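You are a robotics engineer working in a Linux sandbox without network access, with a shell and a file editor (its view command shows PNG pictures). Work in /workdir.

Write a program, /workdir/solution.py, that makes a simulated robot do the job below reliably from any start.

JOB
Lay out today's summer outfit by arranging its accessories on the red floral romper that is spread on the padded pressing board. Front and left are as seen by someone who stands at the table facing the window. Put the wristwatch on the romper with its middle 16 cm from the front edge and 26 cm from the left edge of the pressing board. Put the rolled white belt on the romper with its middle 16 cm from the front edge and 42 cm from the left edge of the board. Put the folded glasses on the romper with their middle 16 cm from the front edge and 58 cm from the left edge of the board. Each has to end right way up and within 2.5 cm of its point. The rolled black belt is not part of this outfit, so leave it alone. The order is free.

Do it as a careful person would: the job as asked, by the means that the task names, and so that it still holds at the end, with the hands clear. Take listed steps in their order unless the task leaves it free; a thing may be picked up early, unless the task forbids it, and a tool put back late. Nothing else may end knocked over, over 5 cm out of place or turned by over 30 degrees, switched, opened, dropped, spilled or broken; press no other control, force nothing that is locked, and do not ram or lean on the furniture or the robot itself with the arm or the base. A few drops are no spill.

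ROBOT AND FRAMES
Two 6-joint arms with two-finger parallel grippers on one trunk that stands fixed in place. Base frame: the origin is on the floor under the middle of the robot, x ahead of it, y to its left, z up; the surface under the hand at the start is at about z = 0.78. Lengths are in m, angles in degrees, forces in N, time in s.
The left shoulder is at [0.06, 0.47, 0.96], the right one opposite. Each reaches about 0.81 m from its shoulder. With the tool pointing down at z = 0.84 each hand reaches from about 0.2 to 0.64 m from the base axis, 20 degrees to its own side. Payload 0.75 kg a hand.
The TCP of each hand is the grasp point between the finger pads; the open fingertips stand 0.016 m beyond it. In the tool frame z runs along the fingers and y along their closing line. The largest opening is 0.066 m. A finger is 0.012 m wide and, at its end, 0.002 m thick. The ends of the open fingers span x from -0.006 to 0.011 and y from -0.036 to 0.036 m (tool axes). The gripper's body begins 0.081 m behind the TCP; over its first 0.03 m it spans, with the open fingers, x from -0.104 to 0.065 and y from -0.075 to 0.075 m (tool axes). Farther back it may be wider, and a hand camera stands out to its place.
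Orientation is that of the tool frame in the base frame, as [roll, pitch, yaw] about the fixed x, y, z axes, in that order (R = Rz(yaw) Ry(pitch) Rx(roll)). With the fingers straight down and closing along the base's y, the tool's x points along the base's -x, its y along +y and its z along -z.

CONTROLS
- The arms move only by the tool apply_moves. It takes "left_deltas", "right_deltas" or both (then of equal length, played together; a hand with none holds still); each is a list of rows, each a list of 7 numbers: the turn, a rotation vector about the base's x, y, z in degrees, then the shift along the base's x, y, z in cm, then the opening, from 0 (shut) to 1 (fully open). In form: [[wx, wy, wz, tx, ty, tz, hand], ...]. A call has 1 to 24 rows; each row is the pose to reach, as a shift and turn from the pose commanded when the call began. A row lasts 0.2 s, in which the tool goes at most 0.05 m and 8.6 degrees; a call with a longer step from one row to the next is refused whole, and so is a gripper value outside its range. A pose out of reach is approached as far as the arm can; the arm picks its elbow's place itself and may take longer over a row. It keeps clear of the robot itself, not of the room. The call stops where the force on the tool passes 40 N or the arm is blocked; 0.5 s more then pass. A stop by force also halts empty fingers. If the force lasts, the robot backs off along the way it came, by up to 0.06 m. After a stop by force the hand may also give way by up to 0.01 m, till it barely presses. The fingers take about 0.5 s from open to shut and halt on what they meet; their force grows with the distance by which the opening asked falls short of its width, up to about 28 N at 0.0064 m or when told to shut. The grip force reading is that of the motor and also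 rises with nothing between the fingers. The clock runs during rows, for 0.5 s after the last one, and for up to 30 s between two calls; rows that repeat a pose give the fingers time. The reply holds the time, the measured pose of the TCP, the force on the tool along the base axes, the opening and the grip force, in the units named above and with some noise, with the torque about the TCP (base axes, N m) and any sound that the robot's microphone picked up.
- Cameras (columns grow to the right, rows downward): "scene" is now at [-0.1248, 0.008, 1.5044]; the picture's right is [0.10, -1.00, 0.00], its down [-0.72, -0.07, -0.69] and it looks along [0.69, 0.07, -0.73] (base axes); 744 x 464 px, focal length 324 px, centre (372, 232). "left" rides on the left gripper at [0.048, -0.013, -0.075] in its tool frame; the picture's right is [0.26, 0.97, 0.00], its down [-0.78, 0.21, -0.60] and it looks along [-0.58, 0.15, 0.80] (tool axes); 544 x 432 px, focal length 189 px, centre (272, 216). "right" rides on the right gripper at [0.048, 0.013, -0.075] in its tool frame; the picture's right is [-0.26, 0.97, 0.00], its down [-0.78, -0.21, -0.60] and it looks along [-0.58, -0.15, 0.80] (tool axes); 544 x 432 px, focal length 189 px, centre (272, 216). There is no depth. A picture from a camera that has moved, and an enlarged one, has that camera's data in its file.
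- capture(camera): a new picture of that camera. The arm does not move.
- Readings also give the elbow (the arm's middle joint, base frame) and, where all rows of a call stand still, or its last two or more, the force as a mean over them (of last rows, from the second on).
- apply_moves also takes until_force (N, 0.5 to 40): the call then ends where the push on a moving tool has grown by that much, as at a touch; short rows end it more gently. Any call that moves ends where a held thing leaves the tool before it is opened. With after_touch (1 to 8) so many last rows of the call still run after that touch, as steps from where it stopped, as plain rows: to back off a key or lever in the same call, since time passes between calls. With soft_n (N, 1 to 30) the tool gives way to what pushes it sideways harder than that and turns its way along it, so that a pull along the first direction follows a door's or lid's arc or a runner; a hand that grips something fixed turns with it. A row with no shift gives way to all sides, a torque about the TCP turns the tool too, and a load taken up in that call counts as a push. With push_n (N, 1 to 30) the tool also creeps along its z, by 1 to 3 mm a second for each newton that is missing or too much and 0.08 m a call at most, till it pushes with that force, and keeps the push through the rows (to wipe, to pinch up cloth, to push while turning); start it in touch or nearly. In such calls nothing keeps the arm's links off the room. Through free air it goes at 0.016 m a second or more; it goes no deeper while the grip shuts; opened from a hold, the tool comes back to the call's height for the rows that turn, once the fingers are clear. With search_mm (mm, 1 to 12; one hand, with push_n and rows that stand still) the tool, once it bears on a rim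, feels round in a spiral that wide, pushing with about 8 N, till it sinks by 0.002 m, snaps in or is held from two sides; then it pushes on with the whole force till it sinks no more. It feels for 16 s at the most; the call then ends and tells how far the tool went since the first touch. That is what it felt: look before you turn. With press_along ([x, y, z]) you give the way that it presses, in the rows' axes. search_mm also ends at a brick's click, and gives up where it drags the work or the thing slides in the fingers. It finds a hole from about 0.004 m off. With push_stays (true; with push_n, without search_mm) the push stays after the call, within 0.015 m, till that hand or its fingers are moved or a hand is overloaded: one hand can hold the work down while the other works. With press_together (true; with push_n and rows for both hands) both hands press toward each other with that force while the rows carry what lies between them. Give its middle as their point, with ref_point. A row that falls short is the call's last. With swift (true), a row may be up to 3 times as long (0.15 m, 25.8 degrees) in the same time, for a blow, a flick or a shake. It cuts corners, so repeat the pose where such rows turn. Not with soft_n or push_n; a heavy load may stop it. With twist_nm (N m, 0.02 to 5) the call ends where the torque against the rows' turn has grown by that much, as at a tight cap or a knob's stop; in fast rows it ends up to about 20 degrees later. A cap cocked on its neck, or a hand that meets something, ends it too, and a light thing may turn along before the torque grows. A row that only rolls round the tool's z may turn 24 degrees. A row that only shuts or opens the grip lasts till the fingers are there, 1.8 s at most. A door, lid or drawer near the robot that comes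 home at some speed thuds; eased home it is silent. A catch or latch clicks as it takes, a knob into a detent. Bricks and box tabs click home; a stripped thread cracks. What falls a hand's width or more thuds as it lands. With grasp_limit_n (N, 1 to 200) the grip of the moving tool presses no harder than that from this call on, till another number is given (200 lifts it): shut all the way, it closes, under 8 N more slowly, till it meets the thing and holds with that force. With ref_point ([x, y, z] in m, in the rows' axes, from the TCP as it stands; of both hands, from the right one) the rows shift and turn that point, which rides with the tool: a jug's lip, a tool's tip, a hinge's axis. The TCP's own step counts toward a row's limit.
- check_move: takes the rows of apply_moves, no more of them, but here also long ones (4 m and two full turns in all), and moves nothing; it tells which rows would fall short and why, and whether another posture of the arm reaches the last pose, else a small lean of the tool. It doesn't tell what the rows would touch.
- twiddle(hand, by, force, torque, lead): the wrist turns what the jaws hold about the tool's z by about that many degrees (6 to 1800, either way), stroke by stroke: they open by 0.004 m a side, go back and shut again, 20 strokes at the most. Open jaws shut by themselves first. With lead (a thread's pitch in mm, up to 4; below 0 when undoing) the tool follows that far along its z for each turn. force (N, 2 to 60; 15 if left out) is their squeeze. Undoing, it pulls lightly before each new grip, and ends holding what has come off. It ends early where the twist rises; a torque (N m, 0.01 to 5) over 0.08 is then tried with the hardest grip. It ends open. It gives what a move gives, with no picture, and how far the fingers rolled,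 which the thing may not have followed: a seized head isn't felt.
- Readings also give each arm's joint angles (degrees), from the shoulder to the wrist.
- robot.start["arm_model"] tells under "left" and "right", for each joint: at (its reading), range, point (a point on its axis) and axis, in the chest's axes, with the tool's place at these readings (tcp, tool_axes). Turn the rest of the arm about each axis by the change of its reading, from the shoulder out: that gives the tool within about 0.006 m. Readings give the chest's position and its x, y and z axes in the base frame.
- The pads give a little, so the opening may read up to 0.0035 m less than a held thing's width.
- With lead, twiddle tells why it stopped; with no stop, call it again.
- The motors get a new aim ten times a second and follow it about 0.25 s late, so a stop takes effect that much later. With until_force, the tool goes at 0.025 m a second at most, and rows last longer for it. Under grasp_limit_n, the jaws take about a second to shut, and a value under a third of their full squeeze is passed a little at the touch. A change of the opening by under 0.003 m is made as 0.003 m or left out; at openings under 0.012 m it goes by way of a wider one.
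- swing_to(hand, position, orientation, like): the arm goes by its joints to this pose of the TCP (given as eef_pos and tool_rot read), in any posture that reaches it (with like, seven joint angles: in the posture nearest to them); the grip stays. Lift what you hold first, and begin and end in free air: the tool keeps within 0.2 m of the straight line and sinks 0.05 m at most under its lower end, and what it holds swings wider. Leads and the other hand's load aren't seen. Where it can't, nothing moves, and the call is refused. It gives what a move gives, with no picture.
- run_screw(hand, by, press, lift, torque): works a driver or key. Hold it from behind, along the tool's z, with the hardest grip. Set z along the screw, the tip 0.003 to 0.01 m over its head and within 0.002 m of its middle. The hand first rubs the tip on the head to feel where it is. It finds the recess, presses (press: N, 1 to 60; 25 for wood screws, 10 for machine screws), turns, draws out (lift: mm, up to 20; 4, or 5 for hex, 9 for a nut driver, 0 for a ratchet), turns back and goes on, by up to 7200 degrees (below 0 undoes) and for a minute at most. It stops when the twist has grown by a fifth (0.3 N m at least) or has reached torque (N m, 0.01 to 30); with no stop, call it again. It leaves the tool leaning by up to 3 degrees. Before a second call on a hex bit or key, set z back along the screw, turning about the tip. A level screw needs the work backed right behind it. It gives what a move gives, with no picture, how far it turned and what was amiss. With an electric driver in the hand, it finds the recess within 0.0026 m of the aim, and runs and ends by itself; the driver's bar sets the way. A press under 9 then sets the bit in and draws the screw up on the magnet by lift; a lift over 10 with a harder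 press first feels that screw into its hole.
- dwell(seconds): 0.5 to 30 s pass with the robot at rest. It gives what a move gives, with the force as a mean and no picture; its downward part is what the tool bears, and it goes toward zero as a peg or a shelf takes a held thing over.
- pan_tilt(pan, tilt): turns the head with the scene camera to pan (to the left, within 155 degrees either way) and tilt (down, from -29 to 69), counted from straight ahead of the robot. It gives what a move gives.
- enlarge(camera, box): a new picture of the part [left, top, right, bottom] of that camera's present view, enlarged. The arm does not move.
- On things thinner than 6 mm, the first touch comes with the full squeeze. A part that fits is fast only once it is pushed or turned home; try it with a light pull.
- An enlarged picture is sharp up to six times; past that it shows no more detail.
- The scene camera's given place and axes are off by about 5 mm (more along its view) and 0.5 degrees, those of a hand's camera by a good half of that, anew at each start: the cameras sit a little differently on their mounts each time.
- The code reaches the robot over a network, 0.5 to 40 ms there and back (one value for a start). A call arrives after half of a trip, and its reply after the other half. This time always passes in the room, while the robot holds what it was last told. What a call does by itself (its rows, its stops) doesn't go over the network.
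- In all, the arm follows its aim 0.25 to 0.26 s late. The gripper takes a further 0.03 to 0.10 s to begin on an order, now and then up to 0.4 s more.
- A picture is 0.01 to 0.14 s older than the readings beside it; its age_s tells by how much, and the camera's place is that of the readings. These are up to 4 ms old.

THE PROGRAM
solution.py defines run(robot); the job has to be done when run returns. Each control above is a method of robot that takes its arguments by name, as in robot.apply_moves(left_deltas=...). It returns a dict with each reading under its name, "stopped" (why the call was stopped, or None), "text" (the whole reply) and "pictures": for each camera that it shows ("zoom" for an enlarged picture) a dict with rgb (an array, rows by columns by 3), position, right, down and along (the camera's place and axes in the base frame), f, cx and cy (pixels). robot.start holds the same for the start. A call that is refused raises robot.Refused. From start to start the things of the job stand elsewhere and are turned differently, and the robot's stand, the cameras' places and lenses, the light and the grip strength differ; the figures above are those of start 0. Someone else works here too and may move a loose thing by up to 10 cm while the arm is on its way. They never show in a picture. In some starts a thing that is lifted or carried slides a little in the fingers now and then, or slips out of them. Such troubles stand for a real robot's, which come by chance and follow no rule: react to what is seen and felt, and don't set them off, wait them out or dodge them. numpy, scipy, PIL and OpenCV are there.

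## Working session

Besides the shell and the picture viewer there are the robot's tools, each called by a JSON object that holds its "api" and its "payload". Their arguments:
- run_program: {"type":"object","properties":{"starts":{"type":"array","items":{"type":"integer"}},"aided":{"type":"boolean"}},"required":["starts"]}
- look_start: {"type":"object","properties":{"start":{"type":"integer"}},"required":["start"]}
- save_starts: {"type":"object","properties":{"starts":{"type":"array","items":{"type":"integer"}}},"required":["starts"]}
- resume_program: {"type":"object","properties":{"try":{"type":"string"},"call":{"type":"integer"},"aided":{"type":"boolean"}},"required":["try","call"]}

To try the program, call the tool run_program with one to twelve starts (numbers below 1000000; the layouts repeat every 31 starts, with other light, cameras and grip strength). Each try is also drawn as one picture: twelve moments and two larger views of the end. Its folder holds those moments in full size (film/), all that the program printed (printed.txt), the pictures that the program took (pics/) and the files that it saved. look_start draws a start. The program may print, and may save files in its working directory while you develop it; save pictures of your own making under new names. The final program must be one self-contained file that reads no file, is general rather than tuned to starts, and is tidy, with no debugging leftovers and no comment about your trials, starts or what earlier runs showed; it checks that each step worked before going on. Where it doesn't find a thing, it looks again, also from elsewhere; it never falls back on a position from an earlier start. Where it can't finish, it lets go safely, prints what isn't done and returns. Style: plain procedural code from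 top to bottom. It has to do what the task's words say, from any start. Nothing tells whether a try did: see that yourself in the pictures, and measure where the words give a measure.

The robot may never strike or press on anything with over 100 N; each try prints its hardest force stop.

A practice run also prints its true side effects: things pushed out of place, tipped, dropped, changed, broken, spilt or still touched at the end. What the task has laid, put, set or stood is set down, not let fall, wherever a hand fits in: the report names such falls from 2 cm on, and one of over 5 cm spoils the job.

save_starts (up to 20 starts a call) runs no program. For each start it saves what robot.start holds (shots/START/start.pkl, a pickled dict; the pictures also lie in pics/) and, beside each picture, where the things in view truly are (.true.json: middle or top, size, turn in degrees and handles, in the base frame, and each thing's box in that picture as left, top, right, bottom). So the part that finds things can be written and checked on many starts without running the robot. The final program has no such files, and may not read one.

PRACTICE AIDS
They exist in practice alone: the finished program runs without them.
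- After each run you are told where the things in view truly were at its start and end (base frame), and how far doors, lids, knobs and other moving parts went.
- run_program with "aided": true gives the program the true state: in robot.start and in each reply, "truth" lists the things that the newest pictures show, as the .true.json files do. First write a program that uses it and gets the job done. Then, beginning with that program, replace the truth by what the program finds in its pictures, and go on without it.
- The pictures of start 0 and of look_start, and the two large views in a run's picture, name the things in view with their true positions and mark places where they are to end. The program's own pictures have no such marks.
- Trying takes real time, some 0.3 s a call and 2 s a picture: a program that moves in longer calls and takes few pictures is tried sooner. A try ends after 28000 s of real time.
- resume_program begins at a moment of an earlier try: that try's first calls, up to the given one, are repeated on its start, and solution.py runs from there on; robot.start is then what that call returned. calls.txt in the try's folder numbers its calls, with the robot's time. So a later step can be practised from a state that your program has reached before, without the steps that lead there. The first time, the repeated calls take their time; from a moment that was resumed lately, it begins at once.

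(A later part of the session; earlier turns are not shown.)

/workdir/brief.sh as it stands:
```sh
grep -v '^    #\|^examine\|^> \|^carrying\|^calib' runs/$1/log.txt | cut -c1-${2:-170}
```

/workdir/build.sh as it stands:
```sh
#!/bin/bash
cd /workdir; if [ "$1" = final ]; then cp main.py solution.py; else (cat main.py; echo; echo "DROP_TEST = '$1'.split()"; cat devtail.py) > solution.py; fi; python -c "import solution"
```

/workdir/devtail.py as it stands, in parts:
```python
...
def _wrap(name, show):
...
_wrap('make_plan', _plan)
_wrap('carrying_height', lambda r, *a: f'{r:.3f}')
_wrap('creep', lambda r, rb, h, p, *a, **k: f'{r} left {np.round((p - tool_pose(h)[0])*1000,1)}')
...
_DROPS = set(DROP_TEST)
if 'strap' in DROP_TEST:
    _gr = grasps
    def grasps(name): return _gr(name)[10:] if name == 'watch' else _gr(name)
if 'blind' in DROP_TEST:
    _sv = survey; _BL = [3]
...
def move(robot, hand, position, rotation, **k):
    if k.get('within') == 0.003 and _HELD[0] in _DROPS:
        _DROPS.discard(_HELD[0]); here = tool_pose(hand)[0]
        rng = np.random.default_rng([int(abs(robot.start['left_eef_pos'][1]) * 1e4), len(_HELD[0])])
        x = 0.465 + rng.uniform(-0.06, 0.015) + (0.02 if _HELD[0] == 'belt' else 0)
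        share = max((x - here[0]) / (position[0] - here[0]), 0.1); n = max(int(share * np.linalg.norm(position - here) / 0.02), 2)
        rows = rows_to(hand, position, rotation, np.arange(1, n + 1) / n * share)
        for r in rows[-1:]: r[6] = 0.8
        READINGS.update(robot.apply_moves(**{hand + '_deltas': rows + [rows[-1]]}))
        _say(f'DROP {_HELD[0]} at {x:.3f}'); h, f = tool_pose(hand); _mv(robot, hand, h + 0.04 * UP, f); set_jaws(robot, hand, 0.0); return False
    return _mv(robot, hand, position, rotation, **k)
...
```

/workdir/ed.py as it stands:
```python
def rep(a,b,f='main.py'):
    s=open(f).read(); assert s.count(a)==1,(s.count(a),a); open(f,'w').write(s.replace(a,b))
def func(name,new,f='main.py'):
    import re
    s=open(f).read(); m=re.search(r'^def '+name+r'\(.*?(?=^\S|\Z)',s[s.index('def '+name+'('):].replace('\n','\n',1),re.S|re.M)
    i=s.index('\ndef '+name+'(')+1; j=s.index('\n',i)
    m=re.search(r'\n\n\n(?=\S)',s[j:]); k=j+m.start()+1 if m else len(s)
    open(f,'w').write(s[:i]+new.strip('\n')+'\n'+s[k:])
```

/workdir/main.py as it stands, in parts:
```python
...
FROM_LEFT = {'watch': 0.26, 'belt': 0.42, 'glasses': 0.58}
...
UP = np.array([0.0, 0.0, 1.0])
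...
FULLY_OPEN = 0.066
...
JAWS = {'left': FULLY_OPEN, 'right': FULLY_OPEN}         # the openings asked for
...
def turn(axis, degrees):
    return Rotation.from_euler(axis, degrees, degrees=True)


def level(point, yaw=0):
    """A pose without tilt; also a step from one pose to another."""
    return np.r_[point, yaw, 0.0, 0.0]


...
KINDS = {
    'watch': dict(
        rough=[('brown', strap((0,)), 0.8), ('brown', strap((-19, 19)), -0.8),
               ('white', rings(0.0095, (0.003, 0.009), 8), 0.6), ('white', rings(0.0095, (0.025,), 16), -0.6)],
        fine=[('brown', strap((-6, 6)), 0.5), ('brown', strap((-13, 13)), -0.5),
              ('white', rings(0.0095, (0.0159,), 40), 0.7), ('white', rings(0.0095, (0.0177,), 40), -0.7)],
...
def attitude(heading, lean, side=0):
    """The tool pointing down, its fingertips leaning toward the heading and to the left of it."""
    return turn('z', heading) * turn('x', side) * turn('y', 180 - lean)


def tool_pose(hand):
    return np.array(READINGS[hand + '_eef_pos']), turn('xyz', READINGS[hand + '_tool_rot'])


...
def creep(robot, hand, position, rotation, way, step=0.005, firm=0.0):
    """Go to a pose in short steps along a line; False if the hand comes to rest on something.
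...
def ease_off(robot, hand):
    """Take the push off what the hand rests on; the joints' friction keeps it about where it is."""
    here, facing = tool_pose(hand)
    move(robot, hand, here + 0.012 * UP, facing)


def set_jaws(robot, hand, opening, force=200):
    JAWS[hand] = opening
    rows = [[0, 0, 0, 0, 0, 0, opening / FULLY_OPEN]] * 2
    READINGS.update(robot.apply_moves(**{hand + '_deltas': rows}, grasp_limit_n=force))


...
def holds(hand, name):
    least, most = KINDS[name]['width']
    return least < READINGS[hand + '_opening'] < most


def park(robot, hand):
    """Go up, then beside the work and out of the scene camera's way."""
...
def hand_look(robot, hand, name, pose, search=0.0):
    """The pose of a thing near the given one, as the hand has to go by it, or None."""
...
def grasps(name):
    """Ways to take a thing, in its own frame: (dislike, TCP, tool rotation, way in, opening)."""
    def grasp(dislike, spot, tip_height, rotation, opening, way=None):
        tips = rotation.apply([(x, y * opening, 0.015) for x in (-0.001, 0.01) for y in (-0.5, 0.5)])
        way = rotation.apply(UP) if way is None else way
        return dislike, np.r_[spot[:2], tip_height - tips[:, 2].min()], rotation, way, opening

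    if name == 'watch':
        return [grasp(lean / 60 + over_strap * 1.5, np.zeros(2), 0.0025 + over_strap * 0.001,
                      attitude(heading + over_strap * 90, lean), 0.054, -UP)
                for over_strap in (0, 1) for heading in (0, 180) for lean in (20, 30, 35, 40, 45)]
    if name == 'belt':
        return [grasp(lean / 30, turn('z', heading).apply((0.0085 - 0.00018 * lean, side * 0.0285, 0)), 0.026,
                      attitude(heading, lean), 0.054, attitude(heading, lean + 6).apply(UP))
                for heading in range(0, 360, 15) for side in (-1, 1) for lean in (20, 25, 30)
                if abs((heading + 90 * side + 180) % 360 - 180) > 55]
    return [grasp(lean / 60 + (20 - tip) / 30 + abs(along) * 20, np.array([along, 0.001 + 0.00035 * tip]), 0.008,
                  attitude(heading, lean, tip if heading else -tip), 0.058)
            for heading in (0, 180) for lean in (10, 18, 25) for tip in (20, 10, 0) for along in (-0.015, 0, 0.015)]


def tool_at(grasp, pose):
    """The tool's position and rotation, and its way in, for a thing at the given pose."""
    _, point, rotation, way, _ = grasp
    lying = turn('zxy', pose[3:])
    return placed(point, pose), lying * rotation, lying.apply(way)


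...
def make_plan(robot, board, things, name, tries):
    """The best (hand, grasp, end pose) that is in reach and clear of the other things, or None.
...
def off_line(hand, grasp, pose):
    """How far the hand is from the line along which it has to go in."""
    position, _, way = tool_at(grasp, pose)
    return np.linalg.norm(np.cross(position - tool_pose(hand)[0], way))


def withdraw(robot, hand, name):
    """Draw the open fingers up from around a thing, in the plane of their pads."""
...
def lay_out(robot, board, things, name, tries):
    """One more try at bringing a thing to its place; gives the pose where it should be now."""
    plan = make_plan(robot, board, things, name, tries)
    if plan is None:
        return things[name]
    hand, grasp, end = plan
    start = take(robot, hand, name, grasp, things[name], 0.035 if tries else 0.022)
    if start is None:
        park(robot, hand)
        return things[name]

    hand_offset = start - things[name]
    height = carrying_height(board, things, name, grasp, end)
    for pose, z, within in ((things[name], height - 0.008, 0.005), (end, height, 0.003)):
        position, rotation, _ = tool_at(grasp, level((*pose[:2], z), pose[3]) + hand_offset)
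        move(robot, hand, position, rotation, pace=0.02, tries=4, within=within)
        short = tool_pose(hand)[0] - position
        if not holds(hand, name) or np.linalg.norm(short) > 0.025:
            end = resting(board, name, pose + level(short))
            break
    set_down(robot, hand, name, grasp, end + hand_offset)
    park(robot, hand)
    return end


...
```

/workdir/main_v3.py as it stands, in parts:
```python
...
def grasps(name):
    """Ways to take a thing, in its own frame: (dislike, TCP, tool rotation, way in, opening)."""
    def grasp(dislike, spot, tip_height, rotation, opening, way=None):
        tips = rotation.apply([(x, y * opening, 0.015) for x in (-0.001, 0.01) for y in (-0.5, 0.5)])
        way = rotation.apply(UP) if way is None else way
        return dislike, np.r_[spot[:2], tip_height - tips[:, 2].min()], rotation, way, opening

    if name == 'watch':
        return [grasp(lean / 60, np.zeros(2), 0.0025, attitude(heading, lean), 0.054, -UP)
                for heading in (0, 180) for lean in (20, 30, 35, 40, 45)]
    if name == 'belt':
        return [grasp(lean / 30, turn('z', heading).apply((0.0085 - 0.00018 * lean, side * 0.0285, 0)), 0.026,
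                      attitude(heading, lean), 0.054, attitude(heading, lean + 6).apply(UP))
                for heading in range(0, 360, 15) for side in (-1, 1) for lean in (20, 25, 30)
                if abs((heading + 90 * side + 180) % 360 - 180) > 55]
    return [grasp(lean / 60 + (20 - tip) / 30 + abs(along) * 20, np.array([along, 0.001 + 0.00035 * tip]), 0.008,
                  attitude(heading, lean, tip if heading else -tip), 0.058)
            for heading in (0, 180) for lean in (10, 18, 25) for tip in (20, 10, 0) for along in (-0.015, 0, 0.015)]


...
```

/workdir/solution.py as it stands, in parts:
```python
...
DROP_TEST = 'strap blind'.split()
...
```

```bash
cd /workdir && bash brief.sh 011_start31 200 | grep -v "^find_board"| head -50; echo; bash brief.sh 011_start33 200 | grep -v "^find_board" | head -60
```

```text
survey: scene watch miss 274 [-272.   28.] belt miss 286 [-265. -108.] glasses miss 324 [-312.  -86.] missing []
survey: scene watch miss 274 [-272.   28.] belt miss 286 [-265. -108.] glasses miss 325 [-313.  -86.] missing []
survey: scene watch miss 273 [-272.   28.] belt miss 286 [-265. -109.] glasses miss 324 [-313.  -86.] missing []
survey: left watch miss 284 [-283.   21.] missing ['belt', 'glasses', 'black belt']
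survey: right watch miss 270 [-269.   20.] belt miss 275 [-253. -109.] glasses miss 311 [-299.  -87.] missing []
make_plan: watch left point [0.     0.     0.0214] z [-0.     -0.6428 -0.766 ] az -1 turn -40 strain 0.00 0.02 clear 110 55
hand_look: watch m 0.77 [ 0.3543  0.1324  0.776  90.6495  0.      0.    ] change [13.3 26.3 -4.   1.7] vs true [-0.7 16.4 -3. ] yaw 1 tilt 1.0
take: FAILED
survey: scene watch miss 274 [-273.   28.] belt miss 286 [-265. -108.] glasses miss 325 [-313.  -86.] missing []
make_plan: belt right point [ 0.0031 -0.0285  0.044 ] z [ 0.5    0.    -0.866] az 0 turn 15 strain 0.00 0.49 clear 58 92
hand_look: belt m 0.90 [ 0.3399 -0.1728  0.7806  0.0631  0.      0.    ] change [ 0.4 10.9  0.6  0. ] vs true [-1.5  6.2  1.6] yaw 0 tilt 1.0
hand_look: belt m 0.14 None change None 
take: FAILED
survey: scene watch miss 274 [-272.   28.] belt miss 288 [-287.  -23.] glasses miss 324 [-313.  -86.] missing []
make_plan: glasses right point [0.     0.008  0.0347] z [ 0.4226 -0.31   -0.8517] az 8 turn 10 strain 0.00 0.00 clear 12 76
hand_look: glasses m 0.74 [ 0.3159 -0.31    0.785   2.3766  0.      0.    ] change [ 5.4 12.5  5.   3.2] vs true [2.9 5.  5. ] yaw 2 tilt 0.0
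hand_look: glasses m 0.76 [ 0.3138 -0.3104  0.7839  2.3766  0.      0.    ] change [-2.1 -0.5 -1.   0. ] vs true [0.8 4.6 3.9] yaw 2 tilt 0.0
creep: True left [ 1.4 -0.2 -0.3]
hand_look: glasses m 0.55 [ 0.3123 -0.3105  0.7827  2.3766  0.      0.    ] change [-1.6 -0.  -1.2  0. ] vs true [-0.7  4.5  2.7] yaw 2 tilt 0.0
take: ok width 0.0394 off [-1.1  0.7 -1.2]
creep: False left [ -3.   -2.3 -22.5]
creep: True left [-0.1 -1.  -1.4]
survey: scene watch miss 274 [-273.   28.] belt miss 288 [-287.  -23.] glasses miss 3 [-3. -0.] missing []
make_plan: watch left point [0.     0.     0.0214] z [-0.     -0.6428 -0.766 ] az -0 turn -40 strain 0.00 0.06 clear 99 55
hand_look: watch m 0.83 [ 0.3547  0.1321  0.7764 91.7675  0.      0.    ] change [ 2.2 20.6 -3.6  1.8] vs true [-0.3 16.1 -2.6] yaw 2 tilt 1.0
hand_look: watch m 0.93 [ 0.3558  0.1305  0.779  91.7675  0.      0.    ] change [ 1.2 -1.7  2.6  0. ] vs true [ 0.8 14.5  0. ] yaw 2 tilt 1.0
creep: False left [-1.1  2.6 -0.9]
hand_look: watch m 0.89 [ 0.3548  0.1302  0.7786 91.7675  0.      0.    ] change [-1.1 -0.2 -0.4  0. ] vs true [ 0.8 14.2 -0.4] yaw 2 tilt 1.0
take: ok width 0.0379 off [ 0.8 -0.4 -2. ]
creep: False left [ -1.7   0.9 -23.8]
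creep: True left [-0.2  1.9 -3. ]
survey: scene watch miss 10 [-9. -4.] belt miss 288 [-287.  -23.] glasses miss 4 [-4. -1.] missing []
make_plan: belt right point [ 0.0104 -0.0267  0.044 ] z [ 0.483   0.1294 -0.866 ] az 10 turn 15 strain 0.00 0.52 clear 124 61
hand_look: belt m 0.91 [ 0.3171 -0.0865  0.7802 -5.1638  0.      0.    ] change [-1.  10.7  0.2  0. ] vs true [-2.4  5.8  1.2] yaw 1 tilt 1.0
hand_look: belt m 0.96 [ 0.3161 -0.0867  0.7796 -5.1638  0.      0.    ] change [-1.1 -0.3 -0.6  0. ] vs true [-3.5  5.5  0.6] yaw 1 tilt 1.0
creep: True left [-0.6 -0.2  0.2]
hand_look: belt m 0.88 [ 0.3154 -0.0873  0.779  -5.1638  0.      0.    ] change [-0.7 -0.6 -0.6  0. ] vs true [-5.2  4.9 -0. ] yaw 1 tilt 1.0
take: ok width 0.0346 off [-2.9 -2.5 -1.5]
creep: False left [ -1.6  -0.6 -20.9]
creep: True left [-0.9 -0.9 -5.1]
survey: scene watch miss 10 [-9. -4.] belt miss 6 [-6. -1.] glasses miss 4 [-3. -1.] missing []

survey: scene watch miss 320 [-260.  187.] belt miss 284 [-272.  -80.] glasses miss 267 [-267.  -13.] missing []
survey: scene watch miss 320 [-260.  187.] belt miss 284 [-272.  -81.] glasses miss 268 [-267.  -14.] missing []
survey: scene watch miss 320 [-260.  187.] belt miss 283 [-272.  -80.] glasses miss 267 [-267.  -13.] missing []
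survey: left watch miss 324 [-264.  188.] belt miss 262 [-252.  -71.] missing ['glasses', 'black belt']
survey: right belt miss 290 [-277.  -87.] glasses miss 270 [-269.  -21.] missing ['watch']
make_plan: watch left point [0.     0.     0.0214] z [-0.     -0.6428 -0.766 ] az 3 turn -45 strain 0.00 0.10 clear 91 55
hand_look: watch m 0.78 [ 0.3555  0.2641  0.7811 90.2521  0.      0.    ] change [-10.7 -14.4   1.1  -2.7] vs true [ -9.5 -13.9   2.1] yaw 0 tilt 1.0
hand_look: watch m 0.79 [ 0.3565  0.266   0.7794 90.2521  0.      0.    ] change [ 1.   1.9 -1.7  0. ] vs true [ -8.5 -12.    0.4] yaw 0 tilt 1.0
creep: False left [-1.3  1.6 -2.4]
hand_look: watch m 0.62 [ 0.3492  0.2718  0.7802 90.2521  0.      0.    ] change [-7.3  5.7  0.8  0. ] vs true [-13.8 -10.2   1.2] yaw 0 tilt 1.0
creep: True left [ 0.8 -0.8  0.7]
take: FAILED
survey: scene watch miss 341 [-269.  208.] belt miss 284 [-272.  -80.] glasses miss 267 [-267.  -13.] missing []
make_plan: belt right point [ 0.0031 -0.0285  0.044 ] z [ 0.5    0.    -0.866] az 0 turn 15 strain 0.00 0.75 clear 17 92
hand_look: belt m 1.19 [ 0.3344 -0.1524  0.7786  0.2133  0.      0.    ] change [-1.5 -6.4 -1.4  0. ] vs true [ 2.  -2.3 -0.4] yaw 0 tilt 1.0
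hand_look: belt m 1.10 [ 0.3335 -0.1511  0.7781  0.2133  0.      0.    ] change [-0.8  1.3 -0.5  0. ] vs true [ 1.2 -1.  -0.9] yaw 0 tilt 1.0
creep: True left [-1.8 -2.2 -0.6]
hand_look: belt m 1.09 [ 0.3337 -0.1509  0.7784  0.2133  0.      0.    ] change [0.2 0.2 0.3 0. ] vs true [ 0.3 -0.8 -0.6] yaw 0 tilt 1.0
take: ok width 0.0327 off [-2.  -1.9 -0.1]
creep: False left [ -2.4  -2.1 -19. ]
creep: True left [ 0.3 -0.2 -2.3]
survey: scene watch miss 341 [-269.  208.] belt miss 5 [-1. -5.] glasses miss 267 [-267.  -13.] missing []
make_plan: glasses right point [0.     0.008  0.0347] z [ 0.4226 -0.31   -0.8517] az 8 turn 15 strain 0.00 0.00 clear 79 41
hand_look: glasses m 0.77 [ 0.3578 -0.2456  0.7833  2.2125  0.      0.    ] change [-2.2 -5.9  3.3  2.8] vs true [ 0.8 -3.6  3.3] yaw 2 tilt 0.0
hand_look: glasses m 0.75 [ 0.3576 -0.2458  0.7819  2.2125  0.      0.    ] change [-0.1 -0.2 -1.4  0. ] vs true [ 0.6 -3.8  1.9] yaw 2 tilt 0.0
creep: True left [ 0.8 -0.5  0.6]
hand_look: glasses m 0.53 [ 0.3566 -0.2451  0.7814  2.2125  0.      0.    ] change [-1.1  0.7 -0.5  0. ] vs true [-0.4 -3.1  1.4] yaw 2 tilt 0.0
take: ok width 0.0391 off [-0.6  0.9  1.6]
creep: False left [ -1.1  -0.3 -27.1]
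creep: True left [-0.  -0.1 -1.5]
survey: scene watch miss 341 [-269.  208.] belt miss 5 [-1. -5.] glasses miss 7 [ 2. -6.] missing []
make_plan: watch left point [0.     0.     0.0214] z [-0.     -0.6428 -0.766 ] az 1 turn -40 strain 0.00 0.05 clear 97 55
hand_look: watch m 0.75 [ 0.3454  0.2857  0.7807 90.3171  0.      0.    ] change [-13.7 -16.1   0.7  -0.4] vs true [ -9.6 -13.3   1.7] yaw -1 tilt 1.0
hand_look: watch m 0.79 [ 0.3463  0.2869  0.7789 90.3171  0.      0.    ] change [ 0.9  1.1 -1.8  0. ] vs true [ -8.7 -12.1  -0.1] yaw -1 tilt 1.0
creep: False left [-0.2  0.7 -2.7]
hand_look: watch m 0.86 [ 0.3434  0.2917  0.779  90.3171  0.      0.    ] change [-2.9  4.8  0.1  0. ] vs true [ -9.6 -11.3   0. ] yaw -1 tilt 1.0
creep: True left [ 0.5 -0.2  0.2]
take: FAILED
survey: scene watch miss 356 [-275.  227.] belt miss 5 [-1. -5.] glasses miss 7 [ 2. -7.] missing []
make_plan: watch left point [0.     0.     0.0214] z [-0.     -0.6428 -0.766 ] az -0 turn -40 strain 0.01 0.02 clear 103 55
hand_look: watch m 0.76 [ 0.3397  0.3047  0.7801 90.3264  0.      0.    ] change [-13.7 -15.6   0.1   0.5] vs true [ -9.3 -13.3   1.1] yaw 0 tilt 1.0
hand_look: watch m 0.80 [ 0.3404  0.3062  0.7792 90.3264  0.      0.    ] change [ 0.7  1.4 -0.9  0. ] vs true [ -8.6 -11.8   0.2] yaw 0 tilt 1.0
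creep: False left [-0.9 -0.2 -2. ]
hand_look: watch m 0.90 [ 0.3372  0.3085  0.7792 90.3264  0.      0.    ] change [-3.1  2.4 -0.1  0. ] vs true [ -9.8 -10.5   0.2] yaw 0 tilt 1.0
creep: True left [-0.4 -0.8 -0.8]
take: FAILED
survey: scene watch miss 375 [-283.  246.] belt miss 5 [-1. -5.] glasses miss 7 [ 2. -7.] missing []
make_plan: watch left point [0.     0.     0.0214] z [-0.     -0.6428 -0.766 ] az 0 turn -40 strain 0.00 0.03 clear 112 55
hand_look: watch m 0.77 [ 0.3304  0.3237  0.7806 90.7327  0.      0.    ] change [-15.  -15.5   0.6   0.7] vs true [-10.6 -13.3   1.6] yaw 1 tilt 1.0
hand_look: watch m 0.77 [ 0.3323  0.3253  0.7783 90.7327  0.      0.    ] change [ 1.9  1.5 -2.4  0. ] vs true [ -8.7 -11.7  -0.7] yaw 1 tilt 1.0
hand_look: watch m 0.80 [ 0.3318  0.3252  0.7787 90.7327  0.      0.    ] change [-0.4 -0.   0.4  0. ] vs true [ -9.2 -11.8  -0.3] yaw 1 tilt 1.0
creep: False left [-1.2 -0.4 -2.3]
hand_look: watch m 0.85 [ 0.3284  0.3304  0.7784 90.7327  0.      0.    ] change [-3.4  5.1 -0.4  0. ] vs true [ -9.6 -10.6  -0.6] yaw 1 tilt 1.0
creep: True left [ 0.8  0.5 -0.6]
take: FAILED
survey: scene watch miss 395 [-293.  264.] belt miss 5 [-1. -5.] glasses miss 7 [ 2. -7.] missing []
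make_plan: watch left point [0.     0.     0.0214] z [-0.     -0.6428 -0.766 ] az 0 turn -40 strain 0.00 0.04 clear 122 55
hand_look: watch m 0.78 [ 0.3205  0.3425  0.7803 89.2808  0.      0.    ] change [-14.6 -15.5   0.3  -1.2] vs true [-10.5 -12.5   1.3] yaw -1 tilt 1.0
hand_look: watch m 0.80 [ 0.3219  0.3443  0.7783 89.2808  0.      0.    ] change [ 1.4  1.8 -1.9  0. ] vs true [ -9.1 -10.7  -0.7] yaw -1 tilt 1.0
creep: False left [-1.5  0.2 -2.1]
```

```bash
cd /workdir && python - <<'E'
from ed import *
rep("""        return [grasp(lean / 60 + over_strap * 1.5, np.zeros(2), 0.0025 + over_strap * 0.001,
                      attitude(heading + over_strap * 90, lean), 0.054, -UP)
                for over_strap in (0, 1) for heading in (0, 180) for lean in (20, 30, 35, 40, 45)]
""","""        return [grasp(lean / 60, np.zeros(2), 0.0025, attitude(heading, lean), 0.054, -UP)
                for heading in (0, 180) for lean in (20, 30, 35, 40, 45)]
""")
func('take','''
def line_up(robot, hand, name, grasp, pose, slack):
    """Bring the open hand just over a thing; gives its pose as the hand finds it, or None if it has gone."""
    straddle = KINDS[name]['straddle']
    position, rotation, way = tool_at(grasp, pose)
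    JAWS[hand] = grasp[4]
    over = position - rotation.apply(UP) * (straddle + 0.035)
    if not (move(robot, hand, over + 0.05 * UP, rotation, pace=0.04) and move(robot, hand, over, rotation)):
        return None
    seen = hand_look(robot, hand, name, pose, search=0.035)
    if seen is None or np.linalg.norm((seen - pose)[:2]) > slack:
        return None
    for near_enough in (0.0025, 0.003, 0.0035, 0.004, 0.005):
        position, rotation, way = tool_at(grasp, seen)
        move(robot, hand, position - way * straddle, rotation, tries=3)
        before, seen = seen, hand_look(robot, hand, name, seen)
        if seen is None or np.linalg.norm((seen - before)[:2]) > 0.012:
            return None
        if off_line(hand, grasp, seen) < near_enough:
            return seen
    return None


def take(robot, hand, name, grasp, pose, slack):
    """Grip a thing; gives its pose as the hand found it, or None if the hand is still empty."""
    seen = line_up(robot, hand, name, grasp, pose, slack)
    if seen is None:
        return None
    position, rotation, way = tool_at(grasp, seen)
    if not creep(robot, hand, position, rotation, way, firm=0.006):
        ease_off(robot, hand)
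    last = hand_look(robot, hand, name, seen)
    if last is not None:
        seen = last
    if np.linalg.norm(tool_at(grasp, seen)[0] - tool_pose(hand)[0]) < 0.009:
        set_jaws(robot, hand, 0.0, KINDS[name]['force'])
        if holds(hand, name):
            return seen
        set_jaws(robot, hand, grasp[4])
    withdraw(robot, hand, name)
    return None


def slide_watch(robot, pose, shift):
    """Slide the watch along the table with the shut fingertips on its dial; gives where it should be now."""
    hand = 'left' if pose[1] > 0 else 'right'
    touch = (0, 0.025 * UP, attitude(-pose[3], 0), -UP, 0.054)
    seen = line_up(robot, hand, 'watch', touch, pose, 0.035)
    if seen is not None:
        set_jaws(robot, hand, 0.0)
        position, rotation, way = tool_at(touch, seen)
        if not creep(robot, hand, position - 0.012 * UP, rotation, way, firm=0.02):
            move(robot, hand, tool_pose(hand)[0] + shift, rotation, pace=0.008)
            pose = pose + level(shift)
        withdraw(robot, hand, 'watch')
        set_jaws(robot, hand, FULLY_OPEN)
    park(robot, hand)
    return pose
''')
rep("""    plan = make_plan(robot, board, things, name, tries)
""","""    gap = turn('z', -board[3]).apply(board[:3] - things[name][:3])[0]
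    if name == 'watch' and 0 < gap < (0.045 if tries else 0.036):
        return slide_watch(robot, things[name], turn('z', board[3]).apply((gap - 0.07, 0, 0)))
    plan = make_plan(robot, board, things, name, tries)
""")
f='devtail.py'
rep("""if 'strap' in DROP_TEST:
    _gr = grasps
    def grasps(name): return _gr(name)[10:] if name == 'watch' else _gr(name)
""","""if 'only' in DROP_TEST:
    for _k in list(FROM_LEFT):
        if _k not in DROP_TEST: FROM_LEFT.pop(_k)
""",f)
rep("rng.uniform(-0.06, 0.015)","rng.uniform(-0.035, 0.015)",f)
rep("_wrap('carrying_height'","_wrap('slide_watch', lambda r, *a: f'{r}')\n_wrap('carrying_height'",f)
E
./build.sh "only watch"
```

```text
(no output)
```

{"api": "run_program", "payload": {"starts": [2,6,32,34,35,36], "aided": true}}

```text
start 2: the program ran to its end; ended at 172 s after 178 calls; force stops 0; side effects: none; picture: runs/012_start2/film.png
truly, at the start (base frame, m): white belt middle [0.352, -0.151, 0.799], turned 0.0 degrees; red floral romper middle [0.765, -0.074, 0.793], its own corners [[0.477, -0.44, 0.793], [1.052, -0.439, 0.793], [1.005, 0.283, 0.793], [0.526, 0.283, 0.793]], 100% lying open; folded glasses middle [0.357, -0.242, 0.801], turned 0.0 degrees; wristwatch middle [0.365, 0.278, 0.785], turned 90.0 degrees; rolled belt middle [0.35, -0.4, 0.799], turned 0.0 degrees; padded pressing board middle [0.765, -0.07, 0.786], turned 0.0 degrees
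truly, at the end (base frame, m): white belt middle [0.352, -0.151, 0.799], turned 0.0 degrees; red floral romper middle [0.765, -0.074, 0.793], its own corners [[0.477, -0.44, 0.793], [1.052, -0.439, 0.793], [1.004, 0.282, 0.793], [0.526, 0.283, 0.793]], 100% lying open; folded glasses middle [0.357, -0.242, 0.801], turned 0.0 degrees; wristwatch middle [0.628, 0.099, 0.799], turned 128.0 degrees; rolled belt middle [0.35, -0.4, 0.799], turned 0.0 degrees; left hasp middle [0.444, -0.79, 0.873], turned to 100.0 degrees (shut 0.0, open 100.0)
truly, parts that move: left hasp turns from 0 (shut) to 100 (open) degrees: 100 at the start, 100 to 100 on the way, 100 at the end; left table drawer slides from 0 (shut) to 340 (open) mm: 0 at the start, 0 to 0 on the way, 0 at the end
takes 2 failed 0 ['survey: scene watch miss 8 [0. 8.] missing []']

start 6: the program ran to its end; ended at 114 s after 122 calls; force stops 0; side effects: none; picture: runs/012_start6/film.png
truly, at the start (base frame, m): white belt middle [0.311, -0.137, 0.799], turned 0.0 degrees; red floral romper middle [0.765, -0.074, 0.793], its own corners [[0.477, -0.44, 0.793], [1.052, -0.439, 0.793], [1.005, 0.283, 0.793], [0.526, 0.283, 0.793]], 100% lying open; folded glasses middle [0.35, -0.252, 0.801], turned 0.0 degrees; wristwatch middle [0.426, 0.118, 0.785], turned 90.0 degrees; rolled belt middle [0.35, -0.4, 0.799], turned 0.0 degrees
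truly, at the end (base frame, m): white belt middle [0.311, -0.137, 0.799], turned 0.0 degrees; red floral romper middle [0.765, -0.074, 0.793], its own corners [[0.477, -0.438, 0.793], [1.052, -0.439, 0.793], [1.005, 0.283, 0.793], [0.526, 0.282, 0.793]], 100% lying open; folded glasses middle [0.35, -0.252, 0.801], turned 0.0 degrees; wristwatch middle [0.626, 0.098, 0.799], turned 123.0 degrees; rolled belt middle [0.35, -0.4, 0.799], turned 0.0 degrees; left hasp middle [0.444, -0.79, 0.873], turned to 100.0 degrees (shut 0.0, open 100.0)
truly, parts that move: left hasp turns from 0 (shut) to 100 (open) degrees: 100 at the start, 100 to 100 on the way, 100 at the end
takes 2 failed 0 ['survey: scene watch miss 7 [-0.  7.] missing []']

start 32: the program ran to its end; ended at 82 s after 86 calls; force stops 0; side effects: none; picture: runs/012_start32/film.png
truly, at the start (base frame, m): white belt middle [0.32, -0.152, 0.799], turned 0.0 degrees; red floral romper middle [0.765, -0.074, 0.793], its own corners [[0.477, -0.44, 0.793], [1.052, -0.439, 0.793], [1.005, 0.283, 0.793], [0.526, 0.283, 0.793]], 100% lying open; folded glasses middle [0.362, -0.311, 0.801], turned 0.0 degrees; wristwatch middle [0.306, 0.135, 0.785], turned 90.0 degrees; rolled belt middle [0.35, -0.4, 0.799], turned 0.0 degrees
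truly, at the end (base frame, m): white belt middle [0.32, -0.152, 0.799], turned 0.0 degrees; red floral romper middle [0.764, -0.075, 0.793], its own corners [[0.477, -0.44, 0.793], [1.052, -0.439, 0.793], [1.002, 0.282, 0.793], [0.524, 0.28, 0.793]], 100% lying open; folded glasses middle [0.362, -0.311, 0.801], turned 0.0 degrees; wristwatch middle [0.631, 0.09, 0.799], turned 126.0 degrees; rolled belt middle [0.35, -0.4, 0.799], turned 0.0 degrees; left hasp middle [0.444, -0.79, 0.873], turned to 100.0 degrees (shut 0.0, open 100.0)
truly, parts that move: left table drawer slides from 0 (shut) to 340 (open) mm: 0 at the start, 0 to 0 on the way, 0 at the end; left hasp turns from 0 (shut) to 100 (open) degrees: 100 at the start, 100 to 100 on the way, 100 at the end
takes 2 failed 0 ['survey: scene watch miss 4 [2. 3.] missing []']

start 34: the program ran to its end; ended at 99 s after 102 calls; force stops 0; side effects: none; picture: runs/012_start34/film.png
truly, at the start (base frame, m): white belt middle [0.329, -0.135, 0.799], turned 0.0 degrees; red floral romper middle [0.765, -0.074, 0.793], its own corners [[0.477, -0.44, 0.793], [1.052, -0.439, 0.793], [1.005, 0.283, 0.793], [0.526, 0.283, 0.793]], 100% lying open; folded glasses middle [0.352, -0.318, 0.801], turned 0.0 degrees; wristwatch middle [0.327, 0.14, 0.785], turned 90.0 degrees; rolled belt middle [0.35, -0.4, 0.799], turned 0.0 degrees
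truly, at the end (base frame, m): white belt middle [0.329, -0.135, 0.799], turned 0.0 degrees; red floral romper middle [0.765, -0.074, 0.793], its own corners [[0.477, -0.44, 0.793], [1.052, -0.439, 0.793], [1.004, 0.283, 0.793], [0.525, 0.282, 0.793]], 100% lying open; folded glasses middle [0.352, -0.318, 0.801], turned 0.0 degrees; wristwatch middle [0.629, 0.1, 0.799], turned 125.0 degrees; rolled belt middle [0.35, -0.4, 0.799], turned 0.0 degrees; left hasp middle [0.444, -0.79, 0.873], turned to 100.0 degrees (shut 0.0, open 100.0)
truly, parts that move: left hasp turns from 0 (shut) to 100 (open) degrees: 100 at the start, 100 to 100 on the way, 100 at the end; left table drawer slides from 0 (shut) to 340 (open) mm: 0 at the start, 0 to 0 on the way, 0 at the end
takes 3 failed 1 ['survey: scene watch miss 13 [-2. 12.] missing []']

start 35: the program ran to its end; ended at 110 s after 110 calls; force stops 0; side effects: none; picture: runs/012_start35/film.png
truly, at the start (base frame, m): white belt middle [0.3, -0.131, 0.799], turned 0.0 degrees; red floral romper middle [0.765, -0.074, 0.793], its own corners [[0.477, -0.44, 0.793], [1.052, -0.439, 0.793], [1.005, 0.283, 0.793], [0.526, 0.283, 0.793]], 100% lying open; folded glasses middle [0.374, -0.288, 0.801], turned 0.0 degrees; wristwatch middle [0.324, 0.127, 0.785], turned 90.0 degrees; rolled belt middle [0.35, -0.4, 0.799], turned 0.0 degrees
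truly, at the end (base frame, m): white belt middle [0.3, -0.131, 0.799], turned 0.0 degrees; red floral romper middle [0.765, -0.074, 0.793], its own corners [[0.477, -0.44, 0.793], [1.052, -0.439, 0.793], [1.005, 0.283, 0.793], [0.526, 0.283, 0.793]], 100% lying open; folded glasses middle [0.374, -0.288, 0.801], turned 0.0 degrees; wristwatch middle [0.626, 0.088, 0.799], turned 122.0 degrees; rolled belt middle [0.35, -0.4, 0.799], turned 0.0 degrees; left hasp middle [0.444, -0.79, 0.873], turned to 100.0 degrees (shut 0.0, open 100.0)
truly, parts that move: left table drawer slides from 0 (shut) to 340 (open) mm: 0 at the start, 0 to 0 on the way, 0 at the end; left hasp turns from 0 (shut) to 100 (open) degrees: 100 at the start, 100 to 100 on the way, 100 at the end
takes 2 failed 0 ['survey: scene watch miss 3 [-3. -2.] missing []']

start 36: the program ran to its end; ended at 111 s after 115 calls; force stops 0; side effects: none; picture: runs/012_start36/film.png
truly, at the start (base frame, m): white belt middle [0.369, -0.204, 0.799], turned 0.0 degrees; red floral romper middle [0.765, -0.074, 0.793], its own corners [[0.477, -0.44, 0.793], [1.052, -0.439, 0.793], [1.005, 0.283, 0.793], [0.526, 0.283, 0.793]], 100% lying open; folded glasses middle [0.355, -0.315, 0.801], turned 0.0 degrees; wristwatch middle [0.363, 0.159, 0.785], turned 90.0 degrees; rolled belt middle [0.35, -0.4, 0.799], turned 0.0 degrees
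truly, at the end (base frame, m): white belt middle [0.369, -0.204, 0.799], turned 0.0 degrees; red floral romper middle [0.765, -0.073, 0.793], its own corners [[0.476, -0.435, 0.793], [1.052, -0.44, 0.793], [1.005, 0.283, 0.793], [0.526, 0.282, 0.793]], 100% lying open; folded glasses middle [0.355, -0.315, 0.801], turned 0.0 degrees; wristwatch middle [0.624, 0.091, 0.799], turned 136.0 degrees; rolled belt middle [0.35, -0.4, 0.799], turned 0.0 degrees; left hasp middle [0.444, -0.79, 0.873], turned to 100.0 degrees (shut 0.0, open 100.0)
truly, parts that move: left hasp turns from 0 (shut) to 100 (open) degrees: 100 at the start, 100 to 100 on the way, 100 at the end; left table drawer slides from 0 (shut) to 340 (open) mm: 0 at the start, 0 to 0 on the way, 0 at the end
takes 3 failed 0 ['survey: scene watch miss 3 [-3.  1.] missing []']
```

```bash
cd /workdir && for s in 2 6 32 34 35 36; do echo == $s; grep "^survey\|^DROP\|^slide\|^take\|left the tool\|^make_plan" runs/012_start$s/log.txt | cut -c1-170; done; grep -A60 "^DROP" runs/012_start2/log.txt | cut -c1-180 | tail -48
```

```text
== 2
survey: scene watch miss 323 [-263.  187.] missing []
make_plan: watch left point [0.     0.     0.0202] z [-0.7071  0.     -0.7071] az -90 turn 35 strain 0.00 0.23 clear 46 51
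take: ok width 0.0385 off [-2.  2.  2.]
DROP watch at 0.477
survey: scene watch miss 210 [-169.  123.] missing []
slide_watch: [  0.4085   0.2143   0.7909 102.1565   0.0031 -17.8613]
survey: scene watch miss 206 [-166.  121.] missing []
slide_watch: [  0.4084   0.212    0.7896 103.426   -0.0035 -15.0368]
survey: scene watch miss 221 [-185.  121.] missing []
slide_watch: [  0.4092   0.2118   0.7887 114.1475  -0.0565  -8.6012]
survey: scene watch miss 256 [-224.  123.] missing []
make_plan: watch left point [0.     0.     0.0202] z [-0.7071  0.     -0.7071] az -72 turn 20 strain 0.00 0.13 clear 32 50
take: ok width 0.0385 off [-0.5 -0.4 -0.5]
survey: scene watch miss 8 [0. 8.] missing []
== 6
survey: scene watch miss 203 [-201.   26.] missing []
make_plan: watch left point [0.     0.     0.0205] z [-0.5736  0.     -0.8192] az -90 turn 50 strain 0.00 0.50 clear 5 63
take: ok width 0.0385 off [-2.2  1.9  0.8]
DROP watch at 0.472
survey: scene watch miss 184 [-183.   21.] missing []
slide_watch: [ 0.4036  0.1162  0.78   93.9697  0.      0.    ]
survey: scene watch miss 229 [-228.   26.] missing []
make_plan: watch left point [0.     0.     0.0202] z [-0.7071  0.     -0.7071] az -85 turn 30 strain 0.00 0.03 clear 20 52
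take: ok width 0.0386 off [-2.1  2.2  0.7]
survey: scene watch miss 7 [-0.  7.] missing []
== 32
survey: scene watch miss 325 [-322.   44.] missing []
make_plan: watch left point [0.     0.     0.0202] z [-0.7071  0.     -0.7071] az -89 turn 35 strain 0.00 0.08 clear 89 52
take: ok width 0.0384 off [-1.4  3.4  2.2]
DROP watch at 0.437
survey: scene watch miss 221 [-218.   34.] missing []
make_plan: watch left point [0.     0.     0.0202] z [-0.7071  0.     -0.7071] az -78 turn 25 strain 0.00 0.06 clear 20 51
take: ok width 0.0384 off [ 2.9 -0.8  1. ]
survey: scene watch miss 4 [2. 3.] missing []
== 34
survey: scene watch miss 306 [-301.   52.] missing []
make_plan: watch left point [0.     0.     0.0202] z [-0.7071  0.     -0.7071] az -90 turn 35 strain 0.00 0.18 clear 68 52
take: FAILED
survey: scene watch miss 389 [-372.  114.] missing []
make_plan: watch left point [0.     0.     0.0204] z [-0.6428  0.     -0.766 ] az -89 turn 45 strain 0.00 0.31 clear 139 55
take: ok width 0.0385 off [-1.8  1.1  1.6]
DROP watch at 0.446
survey: scene watch miss 224 [-214.   64.] missing []
make_plan: watch left point [0.     0.     0.0202] z [-0.7071  0.     -0.7071] az -71 turn 15 strain 0.20 0.23 clear 21 53
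take: ok width 0.0385 off [-1.2  0.7 -1.1]
survey: scene watch miss 13 [-2. 12.] missing []
== 35
survey: scene watch miss 306 [-304.   38.] missing []
make_plan: watch left point [0.     0.     0.0202] z [-0.7071  0.     -0.7071] az -90 turn 35 strain 0.00 0.05 clear 71 52
take: ok width 0.0387 off [-0.7 -0.5  0.6]
DROP watch at 0.437
survey: scene watch miss 195 [-193.   20.] missing []
slide_watch: [ 0.3975  0.1044  0.78   97.7281  0.      0.    ]
survey: scene watch miss 230 [-229.   25.] missing []
make_plan: watch left point [0.     0.     0.0202] z [-0.7071  0.     -0.7071] az -82 turn 25 strain 0.00 0.12 clear 21 53
take: ok width 0.0387 off [ 1.8 -1.5 -0.7]
survey: scene watch miss 3 [-3. -2.] missing []
== 36
survey: scene watch miss 273 [-264.   69.] missing []
make_plan: watch left point [0.     0.     0.0202] z [-0.7071  0.     -0.7071] az -90 turn 35 strain 0.00 0.19 clear 35 52
take: ok width 0.0387 off [-2.   0.7  0.7]
DROP watch at 0.443
survey: scene watch miss 212 [-205.   53.] missing []
make_plan: watch left point [0.     0.     0.0204] z [-0.6428  0.     -0.766 ] az -83 turn 40 strain 0.00 0.28 clear 10 55
take: ok width 0.0387 off [-1.5  0.2  1.5]
    #61 t58 l cmd [ 0.9 -2.3 17.8] got [ 0.2 -3.  13. ] at [0.4164, 0.1426, 0.821] F[-3.4, 2.3, 1.4] o 0.0003 j6 37.7 stopped in row 1 (left hand): the held thing left th
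survey: scene watch miss 214 [-207.   55.] missing []
make_plan: watch left point [0.     0.     0.0205] z [-0.5736  0.     -0.8192] az -83 turn 40 strain 0.00 0.69 clear 12 63
take: ok width 0.0384 off [-2.7  1.4  1.6]
survey: scene watch miss 3 [-3.  1.] missing []
    #40 pic 17 {'camera': 'scene', 'box': [365, 206, 489, 310]}
examine: belt at [ 0.3429 -0.1503] -> belt m 1.17 [ 0.3429 -0.1503  0.78    0.3155  0.      0.    ] vs true [10.5 -0.2  1. ] yaw 0 tilt 1.0
    #41 pic 18 {'camera': 'scene', 'box': [408, 200, 524, 291]}
examine: glasses at [ 0.367  -0.2442] -> glasses m 0.97 [ 0.3672 -0.2443  0.78   -0.6505  0.      0.    ] vs true [10.2 -2.3 -0. ] yaw -1 tilt 0.0
    #42 pic 19 {'camera': 'scene', 'box': [465, 202, 609, 303]}
examine: black belt at [ 0.3399 -0.3968] -> black belt m 1.37 [ 0.3399 -0.3969  0.78   -0.3749  0.      0.    ] vs true [9.5 2.  1. ] yaw -0 tilt 1.0
survey: scene watch miss 210 [-169.  123.] missing []
> lay_out watch
    #43 t45 l cmd [ 144.7 -258.1 -105.8] got [ 138.  -253.4 -103.5] at [0.4359, 0.2188, 0.9241] F[-11.5, 10.0, -0.2] o 0.0538 j6 52.5  
    #44 t46 l cmd [  6.7  -4.7 -52.3] got [ 10.4  -8.2 -45. ] at [0.4463, 0.2106, 0.8791] F[3.1, -2.9, 6.1] o 0.0538 j6 45.2  
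    #45 pic 20 {'camera': 'left', 'box': [35, 0, 537, 221]}
hand_look: watch m 1.07 [  0.4587   0.2075   0.7925 103.7508   0.0031 -17.8613] change [-10.   -6.6   1.5   1.6] vs true [ 0.7 -7.5 16.5] yaw 2 tilt 13.0
    #46 t47 l cmd [ -3.   -3.1 -39.1] got [ -1.   -0.2 -40.3] at [0.4453, 0.2104, 0.8388] F[3.6, -2.9, 5.8] o 0.0538 j6 39.9  
    #47 t48 l cmd [-2.  -2.9  1.2] got [-2.1 -3.4 -1.4] at [0.4432, 0.207, 0.8374] F[1.3, -0.4, 4.2] o 0.0538 j6 39.8  
    #48 t49 l cmd [0.1 0.5 2.6] got [-1.3  1.1 -0.2] at [0.4419, 0.2081, 0.8372] F[-7.6, 6.4, 1.8] o 0.0538 j6 40.3  
    #49 pic 21 {'camera': 'left', 'box': [83, 67, 462, 231]}
hand_look: watch m 1.15 [  0.4575   0.2082   0.7914 103.7508   0.0031 -17.8613] change [-1.2  0.7 -1.   0. ] vs true [-0.5 -6.8 15.4] yaw 2 tilt 13.0
    #50 t50 l cmd [0. 0. 0.] got [-0.3 -0.1  0. ] at [0.4416, 0.208, 0.8372] F[-8.5, 7.9, 2.0] o 0.0 j6 40.4  
    #51 t51 l cmd [-0.9  0.2 -5.6] got [ 1.  -1.9 -1.1] at [0.4426, 0.2061, 0.8361] F[4.6, -2.8, 6.8] o 0.0 j6 39.4  
    #52 t52 l cmd [-1.5  2.1 -5.7] got [-1.7  0.7 -5.9] at [0.4409, 0.2068, 0.8302] F[3.3, -3.5, 6.9] o 0.0 j6 38.6  
    #53 t52 l cmd [ 1.7  1.4 -4.7] got [ 0.2  2.  -6.9] at [0.4411, 0.2088, 0.8233] F[-1.2, 0.0, 5.3] o 0.0 j6 38.2  
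    #54 t53 l cmd [ 3.6 -0.6 -4.1] got [ 0.   2.  -7.2] at [0.4411, 0.2108, 0.8161] F[-12.1, 8.9, 4.1] o 0.0 j6 37.9  
    #55 t54 l cmd [ 5.7 -2.6 -3.4] got [ 6.2 -3.1 -1.6] at [0.4473, 0.2077, 0.8145] F[-12.2, 8.9, 6.4] o 0.0 j6 36.2  
    #56 t54 l cmd [ 0.5  0.5 -5.1] got [ 1.2 -0.9  0. ] at [0.4485, 0.2068, 0.8145] F[-19.1, 12.4, 12.0] o 0.0 j6 36.2  
creep: False left [  1.3   1.4 -11.3]
    #57 t57 l cmd [-60.2   0.2   0. ] got [-58.3   4.8 -15. ] at [0.3902, 0.2116, 0.7995] F[13.2, -11.4, -6.3] o 0.0 j6 33.8  
> withdraw left watch
    #58 t57 l cmd [ 0.  -0.2 10. ] got [-2.1 -0.5  7. ] at [0.3881, 0.2111, 0.8065] F[7.2, -6.9, -9.1] o 0.0 j6 34.8  
    #59 t58 l cmd [ 2.1  0.2 10. ] got [-1.5  1.5  7.3] at [0.3866, 0.2126, 0.8138] F[-2.5, 2.1, -10.7] o 0.0 j6 36.4  
    #60 t59 l cmd [ 3.6 -1.4 10. ] got [ 3.7 -1.9 10.6] at [0.3903, 0.2107, 0.8244] F[1.1, -1.3, -8.6] o 0.0 j6 37.8  
creep: True left [-0.1  0.5  0.1]
    #61 t60 l cmd [0. 0. 0.] got [ 1.3 -0.3  1.5] at [0.3916, 0.2104, 0.8259] F[0.3, -0.6, -7.2] o 0.0661 j6 37.6  
> park left
    #62 t62 l cmd [-33.2  26.  114.1] got [-26.9  25.4 114.6] at [0.3647, 0.2358, 0.9405] F[-0.6, 0.2, -9.2] o 0.0661 j6 54.8  
    #63 t64 l cmd [-64.7 234.2  79.5] got [-62.8 230.6  85.7] at [0.3019, 0.4664, 1.0262] F[1.2, -0.6, -9.5] o 0.0661 j6 83.5  
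slide_watch: [  0.4085   0.2143   0.7909 102.1565   0.0031 -17.8613]
    #65 pic 22 {'camera': 'scene'}
find_board: [ 0.4775 -0.0688  0.78   -0.1835  0.      0.    ] {'left': array([-0.0025,  0.0031,  0.0002]), 'right': array([ 0.0025,  0.0009, -0.0007]), 'scene': array([ 0.0098, -0.
> survey 
    #66 pic 23 {'camera': 'scene', 'box': [170, 182, 329, 310]}
examine: watch at [0.4085 0.2143] -> watch m 0.13 [  0.4261   0.2413   0.7874 125.5724  11.3841 -18.3617] vs true [-33.9  29.3  11.4] yaw 24 tilt 14.0
    #67 pic 24 {'camera': 'scene', 'box': [66, 130, 415, 364]}
    #68 pic 25 {'camera': 'scene', 'box': [338, 123, 672, 345]}
    #69 pic 26 {'camera': 'scene', 'box': [178, 166, 330, 284]}
examine: watch at [0.47  0.213] -> watch m 1.23 [  0.4716   0.2118   0.7896 103.426   -0.0035 -15.0368] vs true [11.6 -0.2 13.6] yaw 1 tilt 14.0
    #70 pic 27 {'camera': 'scene', 'box': [365, 206, 489, 310]}
examine: belt at [ 0.3429 -0.1503] -> belt m 1.17 [ 0.3429 -0.1503  0.78    0.3341  0.      0.    ] vs true [10.5 -0.2  1. ] yaw 0 tilt 1.0
    #71 pic 28 {'camera': 'scene', 'box': [408, 200, 524, 291]}
```

```bash
cd /workdir && python - <<'E'
from ed import *
rep("""    if name == 'watch' and 0 < gap < (0.045 if tries else 0.036):
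""","""    if name == 'watch' and (0.016 if tries < 4 else 0) < gap < (0.045 if tries else 0.036):
""")
rep("rng.uniform(-0.035, 0.015)","rng.uniform(0.0, 0.04)",'devtail.py')
E
./build.sh "only watch"
```

```text
(no output)
```

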